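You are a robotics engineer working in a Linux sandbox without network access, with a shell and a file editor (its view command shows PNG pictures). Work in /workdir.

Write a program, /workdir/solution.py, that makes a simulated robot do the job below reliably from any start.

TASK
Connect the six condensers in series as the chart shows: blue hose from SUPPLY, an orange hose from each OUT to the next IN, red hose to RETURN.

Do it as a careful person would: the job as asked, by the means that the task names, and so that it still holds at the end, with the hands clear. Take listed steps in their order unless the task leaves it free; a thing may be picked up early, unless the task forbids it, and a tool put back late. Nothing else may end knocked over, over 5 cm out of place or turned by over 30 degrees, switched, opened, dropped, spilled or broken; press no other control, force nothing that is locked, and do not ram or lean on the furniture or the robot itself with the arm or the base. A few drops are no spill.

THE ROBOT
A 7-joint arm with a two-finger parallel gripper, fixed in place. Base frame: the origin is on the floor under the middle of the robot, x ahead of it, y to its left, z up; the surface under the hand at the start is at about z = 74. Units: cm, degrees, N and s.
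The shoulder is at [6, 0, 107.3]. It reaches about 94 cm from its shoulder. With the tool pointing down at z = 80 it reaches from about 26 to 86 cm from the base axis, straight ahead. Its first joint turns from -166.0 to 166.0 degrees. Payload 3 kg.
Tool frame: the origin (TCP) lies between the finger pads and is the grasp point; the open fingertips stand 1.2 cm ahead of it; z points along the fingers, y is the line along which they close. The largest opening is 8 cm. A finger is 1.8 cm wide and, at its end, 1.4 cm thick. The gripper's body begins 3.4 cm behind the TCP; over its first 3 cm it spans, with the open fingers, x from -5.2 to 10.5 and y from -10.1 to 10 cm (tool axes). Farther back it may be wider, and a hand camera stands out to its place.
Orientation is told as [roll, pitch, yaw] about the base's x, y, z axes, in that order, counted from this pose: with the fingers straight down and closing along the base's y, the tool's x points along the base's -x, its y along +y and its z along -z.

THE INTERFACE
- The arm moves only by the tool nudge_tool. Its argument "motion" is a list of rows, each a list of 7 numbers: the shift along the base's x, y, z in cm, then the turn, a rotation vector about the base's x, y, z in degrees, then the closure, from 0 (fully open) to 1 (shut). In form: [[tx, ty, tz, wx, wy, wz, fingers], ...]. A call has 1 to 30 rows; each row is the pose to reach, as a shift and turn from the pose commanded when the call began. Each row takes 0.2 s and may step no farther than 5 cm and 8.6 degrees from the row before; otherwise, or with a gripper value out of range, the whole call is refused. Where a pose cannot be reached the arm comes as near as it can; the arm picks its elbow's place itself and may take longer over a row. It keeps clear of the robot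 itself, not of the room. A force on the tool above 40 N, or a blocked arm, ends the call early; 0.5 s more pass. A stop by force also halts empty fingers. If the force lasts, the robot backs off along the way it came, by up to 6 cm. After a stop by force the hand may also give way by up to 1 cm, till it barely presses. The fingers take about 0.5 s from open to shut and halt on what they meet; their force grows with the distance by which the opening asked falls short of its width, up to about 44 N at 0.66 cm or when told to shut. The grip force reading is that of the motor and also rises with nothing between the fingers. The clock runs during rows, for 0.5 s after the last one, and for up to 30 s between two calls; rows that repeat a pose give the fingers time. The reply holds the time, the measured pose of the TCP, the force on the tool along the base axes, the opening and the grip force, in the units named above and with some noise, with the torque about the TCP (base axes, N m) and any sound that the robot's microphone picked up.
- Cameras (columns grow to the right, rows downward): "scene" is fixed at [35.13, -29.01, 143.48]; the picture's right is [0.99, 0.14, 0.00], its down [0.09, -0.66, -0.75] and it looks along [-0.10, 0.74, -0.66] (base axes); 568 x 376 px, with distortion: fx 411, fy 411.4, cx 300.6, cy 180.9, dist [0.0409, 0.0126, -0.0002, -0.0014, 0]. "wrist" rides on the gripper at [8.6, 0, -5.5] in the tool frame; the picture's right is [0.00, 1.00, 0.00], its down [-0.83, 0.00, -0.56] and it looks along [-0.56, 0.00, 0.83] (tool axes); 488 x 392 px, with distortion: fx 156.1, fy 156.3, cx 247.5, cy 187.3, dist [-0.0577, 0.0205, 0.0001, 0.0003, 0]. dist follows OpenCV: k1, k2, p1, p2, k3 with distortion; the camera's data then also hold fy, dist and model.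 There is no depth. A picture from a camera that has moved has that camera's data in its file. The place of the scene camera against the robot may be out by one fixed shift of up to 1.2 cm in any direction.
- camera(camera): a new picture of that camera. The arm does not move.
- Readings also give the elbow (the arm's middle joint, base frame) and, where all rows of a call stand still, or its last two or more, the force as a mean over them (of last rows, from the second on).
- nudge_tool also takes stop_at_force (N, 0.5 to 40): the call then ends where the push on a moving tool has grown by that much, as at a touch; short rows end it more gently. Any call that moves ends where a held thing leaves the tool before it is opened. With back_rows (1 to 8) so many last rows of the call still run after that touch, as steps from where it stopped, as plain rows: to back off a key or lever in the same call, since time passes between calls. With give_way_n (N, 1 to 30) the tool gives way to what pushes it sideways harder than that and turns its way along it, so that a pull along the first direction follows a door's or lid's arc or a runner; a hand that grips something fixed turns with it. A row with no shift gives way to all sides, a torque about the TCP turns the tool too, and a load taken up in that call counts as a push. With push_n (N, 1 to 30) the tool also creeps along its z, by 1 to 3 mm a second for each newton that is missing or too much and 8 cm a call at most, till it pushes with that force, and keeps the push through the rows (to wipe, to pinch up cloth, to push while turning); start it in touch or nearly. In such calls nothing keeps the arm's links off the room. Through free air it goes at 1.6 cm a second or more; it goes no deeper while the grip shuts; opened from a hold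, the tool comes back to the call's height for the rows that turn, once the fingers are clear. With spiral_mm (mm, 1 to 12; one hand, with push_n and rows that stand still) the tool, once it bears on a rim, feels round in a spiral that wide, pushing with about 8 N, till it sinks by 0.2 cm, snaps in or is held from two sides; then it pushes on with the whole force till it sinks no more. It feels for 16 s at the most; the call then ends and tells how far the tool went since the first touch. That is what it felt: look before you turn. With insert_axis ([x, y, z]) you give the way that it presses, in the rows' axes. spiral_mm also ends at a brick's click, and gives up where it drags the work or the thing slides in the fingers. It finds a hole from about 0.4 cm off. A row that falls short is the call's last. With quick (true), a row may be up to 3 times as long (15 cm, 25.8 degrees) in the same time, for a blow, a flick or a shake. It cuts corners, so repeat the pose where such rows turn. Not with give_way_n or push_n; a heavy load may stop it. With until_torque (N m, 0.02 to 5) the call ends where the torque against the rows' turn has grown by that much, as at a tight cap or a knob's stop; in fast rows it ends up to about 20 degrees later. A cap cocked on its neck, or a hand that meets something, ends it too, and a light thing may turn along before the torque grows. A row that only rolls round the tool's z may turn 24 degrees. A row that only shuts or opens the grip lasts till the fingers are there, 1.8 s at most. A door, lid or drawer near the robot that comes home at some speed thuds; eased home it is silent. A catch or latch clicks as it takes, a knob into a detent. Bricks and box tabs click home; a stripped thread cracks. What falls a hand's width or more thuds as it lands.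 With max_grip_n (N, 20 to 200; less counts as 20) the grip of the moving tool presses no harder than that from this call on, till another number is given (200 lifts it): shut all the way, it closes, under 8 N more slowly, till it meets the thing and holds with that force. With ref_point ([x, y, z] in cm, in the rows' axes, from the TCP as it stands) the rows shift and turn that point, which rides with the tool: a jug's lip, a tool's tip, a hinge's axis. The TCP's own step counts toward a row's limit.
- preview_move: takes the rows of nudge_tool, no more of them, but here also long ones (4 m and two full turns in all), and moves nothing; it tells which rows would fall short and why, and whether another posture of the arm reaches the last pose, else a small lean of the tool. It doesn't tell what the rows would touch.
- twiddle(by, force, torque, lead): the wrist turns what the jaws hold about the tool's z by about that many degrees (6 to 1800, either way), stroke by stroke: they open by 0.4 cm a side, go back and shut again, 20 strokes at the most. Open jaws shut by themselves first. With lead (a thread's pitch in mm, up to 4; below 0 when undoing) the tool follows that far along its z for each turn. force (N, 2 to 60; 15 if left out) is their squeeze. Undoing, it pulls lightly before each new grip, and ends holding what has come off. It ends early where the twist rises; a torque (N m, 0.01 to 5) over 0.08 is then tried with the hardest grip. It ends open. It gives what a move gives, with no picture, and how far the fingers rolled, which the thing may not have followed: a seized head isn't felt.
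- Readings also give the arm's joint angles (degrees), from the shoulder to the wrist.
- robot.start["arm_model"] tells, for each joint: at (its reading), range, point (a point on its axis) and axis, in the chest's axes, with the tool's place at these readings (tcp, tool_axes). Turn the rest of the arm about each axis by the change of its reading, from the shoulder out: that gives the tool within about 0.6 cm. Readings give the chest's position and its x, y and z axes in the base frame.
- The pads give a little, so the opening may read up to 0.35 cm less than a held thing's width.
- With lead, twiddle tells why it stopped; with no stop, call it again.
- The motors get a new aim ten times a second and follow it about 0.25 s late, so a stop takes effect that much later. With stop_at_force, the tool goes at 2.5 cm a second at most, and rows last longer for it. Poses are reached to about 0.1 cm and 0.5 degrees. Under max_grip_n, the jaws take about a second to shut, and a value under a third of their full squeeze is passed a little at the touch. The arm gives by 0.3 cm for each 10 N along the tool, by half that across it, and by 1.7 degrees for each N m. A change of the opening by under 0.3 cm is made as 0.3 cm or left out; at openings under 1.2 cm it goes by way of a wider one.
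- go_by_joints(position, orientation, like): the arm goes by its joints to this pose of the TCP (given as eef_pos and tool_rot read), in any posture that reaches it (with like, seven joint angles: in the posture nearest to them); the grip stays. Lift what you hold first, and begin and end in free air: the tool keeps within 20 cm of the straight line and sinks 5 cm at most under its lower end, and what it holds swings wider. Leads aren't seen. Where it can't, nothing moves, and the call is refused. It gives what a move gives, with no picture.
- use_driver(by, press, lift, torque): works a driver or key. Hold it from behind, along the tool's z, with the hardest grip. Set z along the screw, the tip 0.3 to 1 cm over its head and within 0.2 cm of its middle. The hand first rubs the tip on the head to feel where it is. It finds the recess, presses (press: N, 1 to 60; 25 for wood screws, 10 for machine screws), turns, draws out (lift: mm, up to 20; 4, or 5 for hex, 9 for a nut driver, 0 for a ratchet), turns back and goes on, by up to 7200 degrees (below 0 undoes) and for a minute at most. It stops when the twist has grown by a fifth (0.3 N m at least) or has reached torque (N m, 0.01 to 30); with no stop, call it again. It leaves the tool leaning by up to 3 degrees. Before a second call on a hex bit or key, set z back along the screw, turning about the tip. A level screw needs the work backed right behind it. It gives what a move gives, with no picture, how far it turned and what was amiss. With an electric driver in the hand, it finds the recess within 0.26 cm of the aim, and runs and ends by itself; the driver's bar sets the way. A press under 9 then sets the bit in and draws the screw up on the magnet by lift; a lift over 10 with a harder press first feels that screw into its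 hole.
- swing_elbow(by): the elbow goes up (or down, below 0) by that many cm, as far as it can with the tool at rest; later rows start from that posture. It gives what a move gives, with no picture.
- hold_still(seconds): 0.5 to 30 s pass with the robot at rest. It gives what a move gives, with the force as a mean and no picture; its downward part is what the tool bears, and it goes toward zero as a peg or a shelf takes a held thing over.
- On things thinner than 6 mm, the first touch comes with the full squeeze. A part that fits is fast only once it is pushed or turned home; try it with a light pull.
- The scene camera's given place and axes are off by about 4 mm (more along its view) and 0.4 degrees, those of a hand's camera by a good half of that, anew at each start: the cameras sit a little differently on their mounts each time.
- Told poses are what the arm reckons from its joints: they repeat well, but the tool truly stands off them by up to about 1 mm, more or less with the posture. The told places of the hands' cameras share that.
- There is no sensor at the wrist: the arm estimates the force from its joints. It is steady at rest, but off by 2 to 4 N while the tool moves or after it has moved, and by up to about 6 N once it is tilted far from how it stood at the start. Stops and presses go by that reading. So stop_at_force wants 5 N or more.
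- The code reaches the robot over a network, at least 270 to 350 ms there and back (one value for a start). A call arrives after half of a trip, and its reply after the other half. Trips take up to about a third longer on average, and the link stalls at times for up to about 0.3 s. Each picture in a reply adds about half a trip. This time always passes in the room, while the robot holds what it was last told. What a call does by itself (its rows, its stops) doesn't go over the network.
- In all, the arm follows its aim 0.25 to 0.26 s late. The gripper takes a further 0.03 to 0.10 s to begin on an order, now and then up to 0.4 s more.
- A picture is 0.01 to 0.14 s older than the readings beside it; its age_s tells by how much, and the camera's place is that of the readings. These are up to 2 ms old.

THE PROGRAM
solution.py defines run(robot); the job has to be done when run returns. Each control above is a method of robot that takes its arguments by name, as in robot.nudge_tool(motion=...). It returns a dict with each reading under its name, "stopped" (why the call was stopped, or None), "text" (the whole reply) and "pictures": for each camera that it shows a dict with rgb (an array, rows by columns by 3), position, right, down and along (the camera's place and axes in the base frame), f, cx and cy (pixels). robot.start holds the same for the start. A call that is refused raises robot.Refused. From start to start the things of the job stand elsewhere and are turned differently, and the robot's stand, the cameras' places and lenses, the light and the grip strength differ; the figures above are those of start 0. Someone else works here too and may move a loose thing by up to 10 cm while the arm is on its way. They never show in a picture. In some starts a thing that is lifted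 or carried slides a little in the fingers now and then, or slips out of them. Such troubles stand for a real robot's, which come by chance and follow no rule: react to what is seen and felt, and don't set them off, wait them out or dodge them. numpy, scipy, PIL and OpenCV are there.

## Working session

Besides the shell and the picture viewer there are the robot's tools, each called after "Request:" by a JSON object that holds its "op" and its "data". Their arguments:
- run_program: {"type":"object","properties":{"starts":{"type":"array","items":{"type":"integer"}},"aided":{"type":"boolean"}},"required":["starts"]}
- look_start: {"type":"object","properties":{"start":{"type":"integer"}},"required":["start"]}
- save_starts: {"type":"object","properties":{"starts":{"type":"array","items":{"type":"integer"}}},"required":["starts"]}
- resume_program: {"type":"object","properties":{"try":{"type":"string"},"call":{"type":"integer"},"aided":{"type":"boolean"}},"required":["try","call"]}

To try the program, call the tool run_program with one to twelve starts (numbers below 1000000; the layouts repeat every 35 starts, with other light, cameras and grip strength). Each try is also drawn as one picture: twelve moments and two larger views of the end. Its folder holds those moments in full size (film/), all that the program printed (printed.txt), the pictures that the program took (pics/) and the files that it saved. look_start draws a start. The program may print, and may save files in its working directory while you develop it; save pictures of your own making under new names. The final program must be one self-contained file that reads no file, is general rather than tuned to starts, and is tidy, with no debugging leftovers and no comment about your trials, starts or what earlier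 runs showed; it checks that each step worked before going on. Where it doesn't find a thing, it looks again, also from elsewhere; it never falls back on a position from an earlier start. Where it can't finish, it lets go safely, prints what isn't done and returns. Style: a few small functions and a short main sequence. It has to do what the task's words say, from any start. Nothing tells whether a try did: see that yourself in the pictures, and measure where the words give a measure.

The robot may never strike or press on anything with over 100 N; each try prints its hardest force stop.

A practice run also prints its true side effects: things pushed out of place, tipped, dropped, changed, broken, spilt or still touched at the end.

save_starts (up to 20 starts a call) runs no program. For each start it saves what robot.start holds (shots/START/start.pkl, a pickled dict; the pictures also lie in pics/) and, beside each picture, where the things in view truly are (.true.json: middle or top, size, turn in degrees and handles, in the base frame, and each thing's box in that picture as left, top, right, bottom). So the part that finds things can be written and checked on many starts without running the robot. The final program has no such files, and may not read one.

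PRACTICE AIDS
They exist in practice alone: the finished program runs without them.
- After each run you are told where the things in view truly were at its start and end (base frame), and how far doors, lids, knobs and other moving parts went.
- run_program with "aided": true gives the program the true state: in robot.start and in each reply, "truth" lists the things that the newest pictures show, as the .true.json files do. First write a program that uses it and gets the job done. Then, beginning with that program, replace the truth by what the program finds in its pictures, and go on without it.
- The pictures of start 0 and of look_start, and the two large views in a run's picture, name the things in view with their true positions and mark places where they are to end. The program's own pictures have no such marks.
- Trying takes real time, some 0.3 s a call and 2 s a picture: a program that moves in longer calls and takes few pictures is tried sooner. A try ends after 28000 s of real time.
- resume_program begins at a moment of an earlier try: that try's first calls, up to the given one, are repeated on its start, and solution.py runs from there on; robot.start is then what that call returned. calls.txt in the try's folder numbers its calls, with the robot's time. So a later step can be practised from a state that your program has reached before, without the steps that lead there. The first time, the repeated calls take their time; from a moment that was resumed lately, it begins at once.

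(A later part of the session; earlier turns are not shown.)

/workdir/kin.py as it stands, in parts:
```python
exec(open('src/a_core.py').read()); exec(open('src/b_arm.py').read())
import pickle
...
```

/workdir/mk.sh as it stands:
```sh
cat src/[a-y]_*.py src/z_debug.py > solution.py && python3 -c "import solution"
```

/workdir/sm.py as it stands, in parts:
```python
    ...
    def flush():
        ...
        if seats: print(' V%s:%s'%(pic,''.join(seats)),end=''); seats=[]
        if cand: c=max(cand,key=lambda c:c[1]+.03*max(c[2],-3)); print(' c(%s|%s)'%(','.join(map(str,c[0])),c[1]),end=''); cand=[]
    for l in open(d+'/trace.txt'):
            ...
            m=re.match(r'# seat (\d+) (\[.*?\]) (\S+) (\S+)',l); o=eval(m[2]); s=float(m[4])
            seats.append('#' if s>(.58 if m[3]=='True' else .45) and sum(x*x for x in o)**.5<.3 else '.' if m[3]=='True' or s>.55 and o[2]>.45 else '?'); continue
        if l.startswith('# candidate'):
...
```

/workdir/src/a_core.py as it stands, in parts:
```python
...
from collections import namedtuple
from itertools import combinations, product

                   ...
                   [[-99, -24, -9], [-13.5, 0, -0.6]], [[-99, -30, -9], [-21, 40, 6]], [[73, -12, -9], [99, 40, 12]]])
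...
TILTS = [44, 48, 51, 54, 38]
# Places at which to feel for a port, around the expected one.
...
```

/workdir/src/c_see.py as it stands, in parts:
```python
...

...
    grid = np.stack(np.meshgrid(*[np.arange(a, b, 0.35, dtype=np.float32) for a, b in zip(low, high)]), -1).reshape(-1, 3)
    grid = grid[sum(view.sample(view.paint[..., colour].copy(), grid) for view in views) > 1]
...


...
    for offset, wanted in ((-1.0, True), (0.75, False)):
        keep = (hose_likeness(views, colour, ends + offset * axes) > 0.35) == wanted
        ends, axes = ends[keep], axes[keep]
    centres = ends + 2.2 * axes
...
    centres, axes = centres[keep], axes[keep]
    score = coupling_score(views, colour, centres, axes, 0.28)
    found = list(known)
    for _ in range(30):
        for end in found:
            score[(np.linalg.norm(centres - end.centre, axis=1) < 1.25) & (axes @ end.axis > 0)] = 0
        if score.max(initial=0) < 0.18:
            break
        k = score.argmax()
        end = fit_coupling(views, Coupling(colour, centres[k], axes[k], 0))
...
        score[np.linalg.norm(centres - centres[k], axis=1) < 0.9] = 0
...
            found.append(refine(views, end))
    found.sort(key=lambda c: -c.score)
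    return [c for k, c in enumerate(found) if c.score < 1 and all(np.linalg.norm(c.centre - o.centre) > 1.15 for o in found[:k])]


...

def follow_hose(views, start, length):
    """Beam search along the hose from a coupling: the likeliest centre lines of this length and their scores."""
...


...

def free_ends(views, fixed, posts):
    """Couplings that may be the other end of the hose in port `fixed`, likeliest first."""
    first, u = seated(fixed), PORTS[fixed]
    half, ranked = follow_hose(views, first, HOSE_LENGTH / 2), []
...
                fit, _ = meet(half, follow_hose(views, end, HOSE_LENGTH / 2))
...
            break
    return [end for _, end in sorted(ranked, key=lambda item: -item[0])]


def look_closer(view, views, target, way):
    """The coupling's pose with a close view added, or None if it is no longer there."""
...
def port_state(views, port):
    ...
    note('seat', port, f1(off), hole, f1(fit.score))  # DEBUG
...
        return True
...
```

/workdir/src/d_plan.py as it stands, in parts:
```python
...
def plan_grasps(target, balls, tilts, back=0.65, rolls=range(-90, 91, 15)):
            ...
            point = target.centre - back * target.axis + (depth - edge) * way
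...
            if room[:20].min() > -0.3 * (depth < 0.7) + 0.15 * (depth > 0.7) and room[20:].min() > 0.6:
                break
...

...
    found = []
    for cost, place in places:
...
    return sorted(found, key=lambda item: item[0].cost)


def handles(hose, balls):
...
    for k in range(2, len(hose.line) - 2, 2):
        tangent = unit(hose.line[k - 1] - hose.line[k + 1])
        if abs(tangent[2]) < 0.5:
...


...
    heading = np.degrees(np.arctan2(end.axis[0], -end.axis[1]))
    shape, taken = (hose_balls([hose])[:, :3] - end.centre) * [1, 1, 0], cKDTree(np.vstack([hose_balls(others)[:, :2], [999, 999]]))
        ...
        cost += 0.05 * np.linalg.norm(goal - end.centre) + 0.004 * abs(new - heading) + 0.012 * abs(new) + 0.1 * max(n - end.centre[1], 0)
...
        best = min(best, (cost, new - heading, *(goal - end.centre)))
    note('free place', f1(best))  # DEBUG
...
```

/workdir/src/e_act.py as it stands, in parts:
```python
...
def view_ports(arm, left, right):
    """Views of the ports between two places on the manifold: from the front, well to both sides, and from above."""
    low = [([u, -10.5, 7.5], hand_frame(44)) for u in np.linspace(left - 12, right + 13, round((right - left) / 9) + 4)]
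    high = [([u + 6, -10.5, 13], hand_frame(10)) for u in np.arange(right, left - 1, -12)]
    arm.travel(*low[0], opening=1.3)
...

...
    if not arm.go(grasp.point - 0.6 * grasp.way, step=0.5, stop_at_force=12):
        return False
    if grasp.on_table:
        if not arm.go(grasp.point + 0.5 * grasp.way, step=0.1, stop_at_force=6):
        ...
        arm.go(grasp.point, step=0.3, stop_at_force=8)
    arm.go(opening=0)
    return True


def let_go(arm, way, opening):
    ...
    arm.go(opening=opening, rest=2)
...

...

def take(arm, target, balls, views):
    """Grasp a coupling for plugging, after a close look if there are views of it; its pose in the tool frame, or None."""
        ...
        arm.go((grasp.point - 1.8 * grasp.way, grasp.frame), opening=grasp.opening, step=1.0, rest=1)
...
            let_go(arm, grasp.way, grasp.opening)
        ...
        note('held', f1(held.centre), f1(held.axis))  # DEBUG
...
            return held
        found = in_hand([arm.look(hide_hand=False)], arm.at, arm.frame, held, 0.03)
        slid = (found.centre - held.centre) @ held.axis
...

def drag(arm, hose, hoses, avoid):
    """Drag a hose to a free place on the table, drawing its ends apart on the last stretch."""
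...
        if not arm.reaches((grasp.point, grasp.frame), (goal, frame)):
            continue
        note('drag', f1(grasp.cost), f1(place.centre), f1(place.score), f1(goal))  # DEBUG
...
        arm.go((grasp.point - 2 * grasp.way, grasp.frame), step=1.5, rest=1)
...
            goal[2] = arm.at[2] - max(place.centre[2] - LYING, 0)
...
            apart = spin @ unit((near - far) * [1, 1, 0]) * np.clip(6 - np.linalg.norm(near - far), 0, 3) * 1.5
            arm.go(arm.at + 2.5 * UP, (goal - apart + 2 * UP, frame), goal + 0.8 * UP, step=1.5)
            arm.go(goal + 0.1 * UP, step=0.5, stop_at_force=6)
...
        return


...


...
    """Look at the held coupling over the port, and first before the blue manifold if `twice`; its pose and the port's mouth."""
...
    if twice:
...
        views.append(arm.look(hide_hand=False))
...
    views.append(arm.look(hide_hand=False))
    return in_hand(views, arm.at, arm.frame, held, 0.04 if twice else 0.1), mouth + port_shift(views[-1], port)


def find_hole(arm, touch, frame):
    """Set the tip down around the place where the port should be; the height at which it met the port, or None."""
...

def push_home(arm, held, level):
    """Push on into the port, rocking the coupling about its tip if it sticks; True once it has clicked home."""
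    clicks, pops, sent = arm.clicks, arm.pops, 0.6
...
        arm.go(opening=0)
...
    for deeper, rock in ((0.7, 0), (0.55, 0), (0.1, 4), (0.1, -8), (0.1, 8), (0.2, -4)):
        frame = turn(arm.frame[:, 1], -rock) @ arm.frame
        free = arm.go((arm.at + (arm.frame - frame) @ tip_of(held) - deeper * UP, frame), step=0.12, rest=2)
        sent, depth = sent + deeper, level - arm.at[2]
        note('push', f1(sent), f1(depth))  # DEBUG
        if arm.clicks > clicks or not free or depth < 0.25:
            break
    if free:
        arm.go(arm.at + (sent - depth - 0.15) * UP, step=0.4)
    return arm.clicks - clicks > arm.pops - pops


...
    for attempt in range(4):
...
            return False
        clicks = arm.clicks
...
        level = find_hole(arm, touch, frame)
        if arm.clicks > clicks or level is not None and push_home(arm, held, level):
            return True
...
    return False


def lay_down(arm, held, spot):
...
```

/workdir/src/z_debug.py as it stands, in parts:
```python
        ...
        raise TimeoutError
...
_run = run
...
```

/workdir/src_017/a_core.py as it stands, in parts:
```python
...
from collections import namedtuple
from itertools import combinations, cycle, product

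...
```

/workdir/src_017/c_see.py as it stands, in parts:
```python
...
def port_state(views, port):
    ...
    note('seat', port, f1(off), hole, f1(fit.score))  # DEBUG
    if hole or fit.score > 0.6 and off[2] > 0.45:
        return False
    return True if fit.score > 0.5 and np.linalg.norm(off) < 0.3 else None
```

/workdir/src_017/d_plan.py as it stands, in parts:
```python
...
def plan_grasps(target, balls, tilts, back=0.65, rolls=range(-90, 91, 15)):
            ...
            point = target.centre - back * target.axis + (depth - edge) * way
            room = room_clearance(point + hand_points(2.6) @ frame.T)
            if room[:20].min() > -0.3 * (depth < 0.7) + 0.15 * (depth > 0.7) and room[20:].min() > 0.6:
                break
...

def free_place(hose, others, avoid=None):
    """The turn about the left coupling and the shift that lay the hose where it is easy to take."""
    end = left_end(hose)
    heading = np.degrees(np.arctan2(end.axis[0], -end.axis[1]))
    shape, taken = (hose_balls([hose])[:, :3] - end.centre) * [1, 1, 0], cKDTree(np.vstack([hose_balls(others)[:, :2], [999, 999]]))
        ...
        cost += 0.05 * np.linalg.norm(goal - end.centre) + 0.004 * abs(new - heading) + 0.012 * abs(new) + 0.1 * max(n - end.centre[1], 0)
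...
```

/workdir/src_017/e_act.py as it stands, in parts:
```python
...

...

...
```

```bash
cd /workdir && python - <<'E'
import re
s=open('src/c_see.py').read()
a=s.index('def find_couplings'); b=s.index('def follow_hose')
s=s[:a]+'''def hose_cells(views, colour, low, high, likeness):
    """The points of a grid within a box at which the views show a hose of this colour."""
    grid = np.stack(np.meshgrid(*[np.arange(a, b, 0.35, dtype=np.float32) for a, b in zip(low, high)]), -1).reshape(-1, 3)
    grid = grid[sum(view.sample(view.paint[..., colour].copy(), grid) for view in views) > 1]
    return grid[hose_likeness(views, colour, grid) > likeness]


def find_couplings(views, colour, low, high, known=(), ways=directions(120)):
    """The couplings within a box that point roughly along one of `ways`, best first, but for the known ones."""
    ends = hose_cells(views, colour, low, high, 0.4)
    ends, axes = np.repeat(ends, len(ways), 0), np.tile(ways.astype(np.float32), (len(ends), 1))
    for offset, wanted in ((-1.0, True), (0.75, False)):
        keep = (hose_likeness(views, colour, ends + offset * axes) > 0.35) == wanted
        ends, axes = ends[keep], axes[keep]
    centres = ends + 2.2 * axes
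    keep = (room_clearance(centres, SOLIDS[:3]) > 0.2) & (hose_likeness(views, WHITE if colour == ORANGE else colour, centres) > 0.35)
    centres, axes = centres[keep], axes[keep]
    score = coupling_score(views, colour, centres, axes, 0.28)
    found = list(known)
    for _ in range(30):
        for end in found:
            score[(np.linalg.norm(centres - end.centre, axis=1) < 1.25) & (axes @ end.axis > 0)] = 0
        if score.max(initial=0) < 0.18:
            break
        k = score.argmax()
        end = fit_coupling(views, Coupling(colour, centres[k], axes[k], 0))
        note('found', colour, f1(end.centre, 1), f1(end.axis, 1), f1(end.score)) if end.score > 0.42 else None  # DEBUG
        score[np.linalg.norm(centres - centres[k], axis=1) < 0.9] = 0
        if end.score > 0.48:
            found.append(refine(views, end))
    found.sort(key=lambda c: -c.score)
    return [c for k, c in enumerate(found) if c.score < 1 and all(np.linalg.norm(c.centre - o.centre) > 1.15 for o in found[:k])]


def find_strands(views, colour, low, high, known):
    """Stretches of hose within a box and away from the known points, as couplings that lie along them."""
    points, ways = hose_cells(views, colour, low, high, 0.6), directions(120)[60:]
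    points = points[cKDTree(np.vstack([known, 999 * UP])).query(points)[0] > 1.6]
    fit = np.mean([hose_likeness(views, colour, points[:, None] + along * ways) for along in np.arange(-2, 2.1, 0.8)], 0)
    strands = []
    for k in np.argsort(-fit.max(1, initial=0)):
        if fit[k].max() > 0.6 and all(np.linalg.norm(points[k] - strand.centre) > 1.5 for strand in strands):
            strands.append(Coupling(colour, points[k].astype(float), ways[fit[k].argmax()], fit[k].max()))
    return strands[:25]


'''+s[b:]
a=s.index('def free_ends'); b=s.index('def look_closer')
s=s[:a]+'''def free_ends(views, fixed, posts):
    """Couplings that may be the other end of the hose in port `fixed`, likeliest first."""
    first, u = seated(fixed), PORTS[fixed]
    half, ranked = follow_hose(views, first, HOSE_LENGTH / 2), []
    for ways in np.split(directions(120)[::-1], [40]):
        for end in find_couplings(views, first.colour, [u - 12, -12, -4.7], [u + 13, 6, 7], posts, ways):
            hanging = end.axis[2] < -0.55 and -3.7 < end.centre[2] < 4
            if end.score > (0.5 if hanging else 0.6) and min(np.linalg.norm(end.centre - post.centre) for post in posts) > 1.3:
                fit, _ = meet(half, follow_hose(views, end, HOSE_LENGTH / 2))
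                note('candidate', f1(end.centre - [u, 0, 0], 1), f1(end.axis, 1), f1(end.score), f1(fit), hanging or fit > -0.7)  # DEBUG
                if hanging or fit > -0.7:
                    ranked.append((end.score + 0.03 * max(fit, -3), end))
        if any(end.score > 0.58 for _, end in ranked):
            break
    return [end for _, end in sorted(ranked, key=lambda item: -item[0])]


'''+s[b:]
s=s.replace('''    if hole or fit.score > 0.6 and off[2] > 0.45:
        return False
    return True if fit.score > 0.5 and np.linalg.norm(off) < 0.3 else None''','''    if fit.score > (0.58 if hole else 0.45) and np.linalg.norm(off) < 0.3:
        return True
    return False if hole or fit.score > 0.55 and off[2] > 0.45 else None''')
open('src/c_see.py','w').write(s)

s=open('src/d_plan.py').read()
s=s.replace('''            room = room_clearance(point + hand_points(2.6) @ frame.T)
''','''            hand = point + hand_points(2.6) @ frame.T
            room = np.r_[room_clearance(hand[:20]), room_clearance(hand[20:], np.vstack([SOLIDS, POSTS]))]
''')
a=s.index('def handles'); 
s=s[:a]+'''def pinches(places, balls):
    """Grasps by which a hose could be carried, best first; `places` pairs a cost with a coupling or a stretch of hose."""
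    found = []
    for cost, place in places:
        place = place._replace(axis=place.axis * (-1 if place.axis[1] + place.axis[2] > 0.5 else 1))
        grasps = plan_grasps(place, balls, [90, 75, 60, 45], 0, (0, -20, 20))
        found += [(grasp._replace(cost=grasp.cost + cost), place) for grasp in grasps[:1]]
    return sorted(found, key=lambda item: item[0].cost)


def handles(hose, balls):
    """Grasps by which a hose on the table could be dragged, best first, each with the place that it takes."""
    places = [(0.2 * (end is not left_end(hose)), end) for end in hose.ends]
    for k in range(2, len(hose.line) - 2, 2):
        tangent = unit(hose.line[k - 1] - hose.line[k + 1])
        if abs(tangent[2]) < 0.5:
            places.append((1.2 + 0.08 * min(k, len(hose.line) - k), Coupling(hose.colour, hose.line[k] + [0, 0, 0.3], tangent, 0)))
    return pinches(places, balls)


'''+s[s.index('def free_place'):]
s=s.replace('''def free_place(hose, others, avoid=None):
    """The turn about the left coupling and the shift that lay the hose where it is easy to take."""
    end = left_end(hose)
''','''def free_place(hose, end, others, avoid):
    """The turn about one coupling and the shift that lay the hose where that coupling is easy to take."""
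''').replace("        cost += 0 if avoid is None else 2 * ramp(np.linalg.norm(goal - avoid), 8, 3)\n","        cost += sum(ramp(np.linalg.norm(goal - spot), 8, 3) for spot in avoid)\n")
open('src/d_plan.py','w').write(s)

s=open('src/a_core.py').read()
s=re.sub(r"# Ways to plug a hose in anew.*\nLANDINGS.*\n","",s)
s=s.replace("TILTS = [","POSTS = np.array([[[-0.6, -0.3, 0], [48.2, 0.3, 2.5]]])\nTILTS = [").replace("combinations, cycle, product","combinations, product")
open('src/a_core.py','w').write(s)

s=open('src/e_act.py').read()
s=s.replace("[u, -7.5, 7.5]","[u, -10.5, 7.5]").replace("[u + 6, -8, 13], hand_frame(5)","[u + 6, -10.5, 13], hand_frame(10)")
s=s.replace('''def close_on(arm, grasp, width):
    """Go in from the stand-off and shut the fingers; True if they hold something of about this width."""
    if not arm.go(grasp.point - 0.6 * grasp.way, step=0.5, stop_at_force=12):
        return False
''','''def close_on(arm, grasp):
    """Go in from the stand-off and shut the fingers; False if something was in the way."""
    if not arm.go(grasp.point - 0.6 * grasp.way, step=0.5, stop_at_force=12):
        return False
''').replace('''    arm.go(opening=0)
    return width - 0.4 < arm.gap < width + 0.1
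''','''    arm.go(opening=0)
    return True
''').replace("if not close_on(arm, grasp, 1.3):","if not (close_on(arm, grasp) and 0.9 < arm.gap < 1.4):")
s=s.replace("arm.go(arm.at - 2 * way, arm.at - 6 * way, step=1.5)","arm.go(arm.at - 2 * way, arm.at - 8 * way, step=1.5)")
s=s.replace("        if grasp.way[2] > -0.7:\n            return held\n","        if target.centre[2] > -1.5:\n            return held\n")
a=s.index('def drag')
s=s[:a]+'''def drag(arm, hose, hoses, avoid):
    """Drag a hose to a free place on the table, drawing its ends apart on the last stretch."""
    grasps = handles(hose, hose_balls(hoses, hose))[:6]
    for grasp, place in grasps[len(avoid) // 2:] + grasps[:len(avoid) // 2]:
        end = min(hose.ends, key=lambda end: np.linalg.norm(end.centre - place.centre))
        spin, shift = free_place(hose, end, [other for other in hoses if other is not hose], avoid)
        goal, frame = end.centre + shift + spin @ (grasp.point - end.centre), spin @ grasp.frame
        if not arm.reaches((grasp.point, grasp.frame), (goal, frame)):
            continue
        note('drag', f1(grasp.cost), f1(place.centre), f1(place.score), f1(goal))  # DEBUG
        arm.travel(grasp.point + 8 * UP, grasp.frame, opening=grasp.opening)
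        arm.go((grasp.point - 2 * grasp.way, grasp.frame), step=1.5, rest=1)
        if close_on(arm, grasp) and arm.gap > 0.3:
            goal[2] = arm.at[2] - max(place.centre[2] - LYING, 0)
            near, far = sorted(hose.line[[0, -1]], key=lambda point: np.linalg.norm(point - place.centre))
            apart = spin @ unit((near - far) * [1, 1, 0]) * np.clip(6 - np.linalg.norm(near - far), 0, 3) * 1.5
            arm.go(arm.at + 2.5 * UP, (goal - apart + 2 * UP, frame), goal + 0.8 * UP, step=1.5)
            arm.go(goal + 0.1 * UP, step=0.5, stop_at_force=6)
        let_go(arm, -UP, max(2.2, arm.gap + 0.8))
        return


def tip_at(held, point, yaw, pitch=None):
    """The hand's pose that brings the held coupling's tip to a point, upright unless a pitch is given."""
    frame = hand_frame(min(pitch_of(held), 54) if pitch is None else pitch, yaw)
    return np.array(point, float) - frame @ tip_of(held), frame


def inspect(arm, held, port, yaw, height, twice):
    """Look at the held coupling over the port, and first before the blue manifold if `twice`; its pose and the port's mouth."""
    views, mouth = [], np.array([PORTS[port], 0, 0])
    if twice:
        front = [PORTS[[port, port ^ 1]].mean(), -9, height]
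        arm.go(tip_at(held, mouth + height * UP, yaw), tip_at(held, front, yaw), tip_at(held, [*front[:2], 1.5], yaw, 12), step=2.0, rest=2)
        views.append(arm.look(hide_hand=False))
        arm.go(tip_at(held, front, yaw), step=2.0)
    arm.go(tip_at(held, mouth + height * UP, yaw), step=1.2, rest=2)
    views.append(arm.look(hide_hand=False))
    return in_hand(views, arm.at, arm.frame, held, 0.04 if twice else 0.1), mouth + port_shift(views[-1], port)


'''+s[s.index('def find_hole'):s.index('def push_home')]+'''def push_home(arm, held, level):
    """Push on into the port, rocking the coupling about its tip if it sticks; True once it has clicked home."""
    clicks, pops, sent = arm.clicks, arm.pops, 0.6
    if level < 2.6:
        arm.go(arm.at - 0.45 * UP, step=0.12, rest=1)
        arm.go(opening=1.9, rest=1)
        rise = 2.85 - level
        arm.go(arm.at * [1, 1, 0] + 2.3 * UP, step=0.3, rest=1)
        arm.go(opening=0)
        held, level = held._replace(centre=held.centre + rise * held.axis), level + rise
        note('EV regrip')  # DEBUG
    for deeper, rock in ((0.7, 0), (0.55, 0), (0.1, 4), (0.1, -8), (0.1, 8), (0.2, -4)):
        frame = turn(arm.frame[:, 1], -rock) @ arm.frame
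        free = arm.go((arm.at + (arm.frame - frame) @ tip_of(held) - deeper * UP, frame), step=0.12, rest=2)
        sent, depth = sent + deeper, level - arm.at[2]
        note('push', f1(sent), f1(depth))  # DEBUG
        if arm.clicks > clicks or not free or depth < 0.25:
            break
    if free:
        arm.go(arm.at + (sent - depth - 0.15) * UP, step=0.4)
    return arm.clicks - clicks > arm.pops - pops


def plug(arm, held, port, yaw, height):
    """Bring the held coupling over the port at this height, feel for the hole and push; True once it has clicked home."""
    for attempt in range(4):
        held, mouth = inspect(arm, held, port, yaw, height, attempt > 0)
        touch, frame = tip_at(held, mouth, yaw, min(pitch_of(held) + 1, 57))
        if arm.gap < 0.9 or attempt and not (25 < pitch_of(held) < 64 and touch[2] > 2.0):
            return False
        clicks = arm.clicks
        arm.go((touch + UP, frame), step=1.0)
        level = find_hole(arm, touch, frame)
        if arm.clicks > clicks or level is not None and push_home(arm, held, level):
            return True
        arm.go(arm.at + 1.8 * UP, step=0.5)
    return False


def lay_down(arm, held, spot):
    """Carry a hose away from the manifold and put it on the table, tips toward the robot."""
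    frame = hand_frame(pitch_of(held) - 90)
    point = np.r_[spot, LYING + 0.3] - frame @ held.centre
    arm.go(np.r_[arm.at[:2], max(arm.at[2], 12)], np.array([arm.at[0], -14, max(arm.at[2], 12)]), step=2.0)
    arm.go((point + [0, 4, 14], frame), point + [0, 3, 6], step=2.5)
    arm.go(point, step=1.0, stop_at_force=8)
    let_go(arm, -UP, max(2.4, arm.gap + 1))


def plug_first(arm, held, port):
    """Plug in a hose that hangs by one end, coming in low so that the free end trails toward the robot."""
    yaw, u = (8, PORTS[port]) if port % 2 else (-10, min(PORTS[port] + 2.5, 43.5))
    if not (arm.go(arm.at + 8 * UP, step=2.0)
            and arm.go(tip_at(held, [np.clip(arm.at[0], 0, 50), -14, 11], yaw), tip_at(held, [u, -12, 11], yaw), step=2.5)
            and arm.go(tip_at(held, [u, -9, 8], yaw), tip_at(held, [u, -9, 1.2], yaw), tip_at(held, [u, -2, 1.2], yaw), step=1.5)
            and plug(arm, held, port, yaw, 1.2)):
        return False
    arm.go(opening=1.9, rest=2)
    aside = 0.5 * arm.frame[:, 1] * np.sign(arm.frame[0, 1])
    arm.go(arm.at + 0.4 * UP, arm.at + 0.4 * UP + aside, opening=2.9, rest=1)
    let_go(arm, turn(UP, yaw) @ unit([0, 1, -0.15]), 2.9)
    return True


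class Job:
    """The ports that are plugged, and what has been tried for the next one."""

    def __init__(self, arm):
        self.arm, self.plugged, self.tried, self.spot = arm, set(), [], np.array([24.0, -19])
        self.misses = self.resets = 0

    def tried_near(self, ends):
        return [spot for spot in self.tried if any(np.linalg.norm(end.centre - spot) < 1.5 for end in ends)]

    def choose(self, hoses, port):
        """The hose to work on next, and its coupling if that can be taken for plugging as it lies."""
        choices = []
        for hose in (hose for hose in hoses if hose.colour == seated(port).colour):
            balls, failures = hose_balls(hoses, hose), len(self.tried_near(hose.ends))
            base = 0.8 * (len(hose.ends) < 2) + failures + 0.03 * hose.ends[0].centre[0]
            base += hardness(hose)  # DEBUG
            choices.append((base + 1.8 + min([grasp.cost for grasp, _ in handles(hose, balls)] + [9]), hose, None))
            for end in hose.ends:
                doubt = 4 * max(0.62 - end.score, 0) + 0.5 * ((end is left_end(hose)) == self.resets % 2) + len(self.tried_near([end]))
                for grasp in plan_grasps(end, balls, TILTS, rolls=[0])[:1] if failures < 3 else []:
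                    if grasp.cost + doubt < 1.3 + 0.15 * len(self.tried) and self.arm.reaches((grasp.point, grasp.frame)):
                        choices.append((base + grasp.cost + doubt, hose, end))
        note('choices', [(f1(c[0]), c[2] is not None, f1((c[2] or c[1].ends[0]).centre, 0)) for c in choices])  # DEBUG
        return min(choices, key=lambda choice: choice[0])[1:]

    def start_hose(self, port):
        """Plug one end of a loose hose into this pair of ports, or clear the way for that."""
        hoses, views = survey(self.arm, {seated(k).colour for k in range(len(PORTS)) if k not in self.plugged})
        if not any(hose.colour == seated(port).colour for hose in hoses):
            return self.fetch(seated(port).colour, 0, PORTS[-1])
        in_the_way = [hose for hose in hoses if (abs(hose.line - [PORTS[port] + 3.5, -1, 4]) < [8, 7, 6.5]).all(1).any()
                      and len(self.tried_near(hose.ends)) < 2 and len(self.tried) < 6]
        hose, end = self.choose(hoses, port)
        others = [other for other in in_the_way if other is not hose]
        if others or end is None:
            hose = (others + [hose])[0]
            drag(self.arm, hose, hoses, self.tried_near(hose.ends) + [np.array([PORTS[port] + 3.5, -15, LYING])] * bool(others))
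            return self.tried.append(hose.ends[0].centre)
        self.tried.append(end.centre)
        held, port = take(self.arm, end, hose_balls(hoses, hose), views), port + (end is not left_end(hose))
        if held is None:
            return None
        self.spot, self.misses = np.clip(end.centre[:2], [0, -22], [52, -17]), 0
        note('EV p%d' % port)  # DEBUG
        if plug_first(self.arm, held, port):
            self.plugged.add(port)
        elif self.arm.gap > 0.3:
            lay_down(self.arm, held, self.spot)
        elif self.arm.at[1] > -10:
            let_go(self.arm, unit([0, 1, -0.15]), 2.4)
            self.fetch(end.colour, PORTS[port], PORTS[port])
        return None

    def finish_hose(self, port):
        """Plug the free end of the hose in the pair's other port into this one, or else pull that hose out again."""
        arm, middle = self.arm, PORTS[[port, port ^ 1]].mean()
        views = view_ports(arm, middle + self.misses, middle + self.misses)
        ends = free_ends(views, port ^ 1, [seated(k) for k in self.plugged])
        held = take(arm, ends[0], post_balls(self.plugged), views) if ends else None
        if held is not None:
            arm.go(arm.at + max(4 - arm.at[2], 1.5) * UP, step=1.5)
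            if plug(arm, held, port, 0, 2.5):
                self.plugged.add(port)
                self.tried, self.resets = [], 0
            elif arm.gap > 0.9:
                arm.go(tip_at(held, [PORTS[port], -5.5, 2], 0), tip_at(held, [PORTS[port], -5.5, -1.5], 0, 30), step=1.0)
            let_go(arm, unit([0, 1, -0.15]), 2.0)
        self.misses += 1 if ends else 2
        if port not in self.plugged and self.misses > 3 and not arm.pops:
            self.unplug(port ^ 1)

    def carry_off(self, grasp, force):
        """Pinch the hose at the grasp, lift it with no more than this force, and lay it on the table."""
        arm = self.arm
        arm.travel(grasp.point - 7 * grasp.way, grasp.frame, opening=grasp.opening)
        arm.go(grasp.point, step=0.8, stop_at_force=10)
        arm.go(opening=0)
        if arm.gap > 0.3 and arm.go(arm.at + 18 * UP, step=0.6, stop_at_force=force):
            lay_down(arm, Coupling(ORANGE, np.array([0.2, 0, 0.7]), unit([1, 0, 1]), 0), self.spot)
        else:
            let_go(arm, grasp.way, max(2.4, arm.gap + 1))

    def unplug(self, port):
        """Pull a hose out by its plugged end, or by the stretch above it, to begin with it anew."""
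        note('EV unplug')  # DEBUG
        post = seated(port)
        post = post._replace(centre=post.centre + 1.5 * (self.resets % 3) * UP)
        self.resets += 1
        self.carry_off(plan_grasps(post, post_balls(self.plugged - {port}), TILTS)[0], 28)

    def fetch(self, colour, left, right):
        """Bring a loose hose that lies on or behind the manifold back to the table."""
        views = view_ports(self.arm, left, right)
        known = [follow_hose(views, seated(k), HOSE_LENGTH / 2)[0][0] for k in self.plugged]
        strands = find_strands(views, colour, [left - 12, -3.5, 0], [right + 14, 7, 10], np.reshape(known, (-1, 3)))
        grasps = pinches([(2 * (1 - strand.score) + len(self.tried_near([strand])), strand) for strand in strands], post_balls(self.plugged))
        note('EV fetch%d' % len(grasps))  # DEBUG
        for grasp, strand in grasps[:5]:
            if self.arm.reaches((grasp.point, grasp.frame)):
                self.tried.append(strand.centre)
                return self.carry_off(grasp, 7)
        return None

    def check(self):
        """Strike out the ports whose couplings have come out; after a pop, feel for those that the views leave in doubt."""
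        arm = self.arm
        views = view_ports(arm, 0, PORTS[max(self.plugged)])
        states = {port: port_state(views, port) for port in sorted(self.plugged, reverse=True)}
        lost = {port for port, state in states.items() if state is False}
        for port in (port for port, state in states.items() if state is None):
            if len(lost) < arm.pops:
                if take(arm, seated(port), post_balls(self.plugged), []) is None:
                    lost.add(port)
                else:
                    let_go(arm, unit([0, 1, -0.15]), 2.0)
        note('EV lost%s' % sorted(lost))  # DEBUG
        self.plugged -= lost
        arm.pops = self.misses = 0


def run(robot):
    job = Job(set_up(robot))
    for _ in range(100):
        if job.plugged and (job.arm.pops or len(job.plugged) == len(PORTS)):
            job.check()
        if len(job.plugged) == len(PORTS):
            break
        port = min(set(range(len(PORTS))) - job.plugged)
        note('LINK', port) if not job.tried and port ^ 1 not in job.plugged else None  # DEBUG
        if port ^ 1 in job.plugged:
            job.finish_hose(port)
        else:
            job.start_hose(port)
    job.arm.travel([24, -16, 16], hand_frame(10))
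    print("plugged", len(job.plugged))
'''
s=s.replace("def take(arm, target, balls, views):","def take(arm, target, balls, views):")
open('src/e_act.py','w').write(s)
s=open('src/z_debug.py').read()
s=s.replace("T0, CAP = time.time(), 2700","def hardness(hose):\n    mid = np.mean([e.centre for e in hose.ends], 0)\n    return HARD * np.linalg.norm(hose.line - mid, axis=1).max()\nT0, CAP, HARD = time.time(), 1900, 0.7")
open('src/z_debug.py','w').write(s)
s=open('sm.py').read()
s=s.replace("(\\S+) (\\S+)',l); cand.append((eval(m[1]),float(m[3]),float(m[4])))","(\\S+) (\\S+) (\\S+)',l); m[5]=='True' and cand.append((eval(m[1]),float(m[3]),float(m[4])))")
s=s.replace("        cand=[c for c in cand if c[2]>-.7 or c[0][1]>-3.5 and -.5<c[0][2]<4.5]\n","").replace("+.1*(c[0][2]>-.5)","").replace("|%s,%s)'%(','.join(map(str,c[0])),c[1],c[2])","|%s)'%(','.join(map(str,c[0])),c[1])")
s=s.replace("seats.append('.' if m[3]=='True' or s>.6 and o[2]>.45 else '#' if s>.5 and sum(x*x for x in o)**.5<.3 else '?')","seats.append('#' if s>(.58 if m[3]=='True' else .45) and sum(x*x for x in o)**.5<.3 else '.' if m[3]=='True' or s>.55 and o[2]>.45 else '?')")
open('sm.py','w').write(s)
E
sh mk.sh; python -m pyflakes solution.py 2>/dev/null | head; sed -n '/^def take/,/^def drag/p' src/e_act.py
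```

```text
def take(arm, target, balls, views):
    """Grasp a coupling for plugging, after a close look if there are views of it; its pose in the tool frame, or None."""
    seen = planned = as_gripped(target)
    grasp = next((g for g in plan_grasps(planned, balls, TILTS)[:24:3] if g.cost < 3 and arm.reaches((g.point, g.frame))), None)
    if grasp is None:
        return None
    note('grasp', f1(grasp.cost), f1(grasp.point), f1(grasp.frame[:, 2]), f1(grasp.way), grasp.opening, grasp.on_table)  # DEBUG
    arm.travel(grasp.point - 7 * grasp.way, grasp.frame, opening=grasp.opening)
    arm.go((grasp.point - 3 * grasp.way, grasp.frame), step=1.5, rest=1)
    if views:
        seen = look_closer(arm.look(), views, target, grasp.way)
        if seen is None:
            let_go(arm, grasp.way, grasp.opening)
            return None
        seen = as_gripped(seen)
        spin = Rotation.align_vectors([seen.axis], [planned.axis])[0].as_matrix()
        grasp = grasp._replace(point=seen.centre + spin @ (grasp.point - planned.centre), frame=spin @ grasp.frame, way=spin @ grasp.way)
    for again in (True, False):
        arm.go((grasp.point - 1.8 * grasp.way, grasp.frame), opening=grasp.opening, step=1.0, rest=1)
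        if not (close_on(arm, grasp) and 0.9 < arm.gap < 1.4):
            let_go(arm, grasp.way, grasp.opening)
            return None
        held = seen._replace(centre=(seen.centre - arm.at) @ arm.frame * [1, 0, 1], axis=unit(seen.axis @ arm.frame * [1, 0, 1]))
        note('held', f1(held.centre), f1(held.axis))  # DEBUG
        if target.centre[2] > -1.5:
            return held
        found = in_hand([arm.look(hide_hand=False)], arm.at, arm.frame, held, 0.03)
        slid = (found.centre - held.centre) @ held.axis
        if slid > -0.25 or not again:
            return found
        arm.go(opening=grasp.opening, rest=1)
        grasp, seen = grasp._replace(point=grasp.point + 1.2 * slid * seen.axis), seen._replace(centre=seen.centre + 1.2 * slid * seen.axis)


def drag(arm, hose, hoses, avoid):
```

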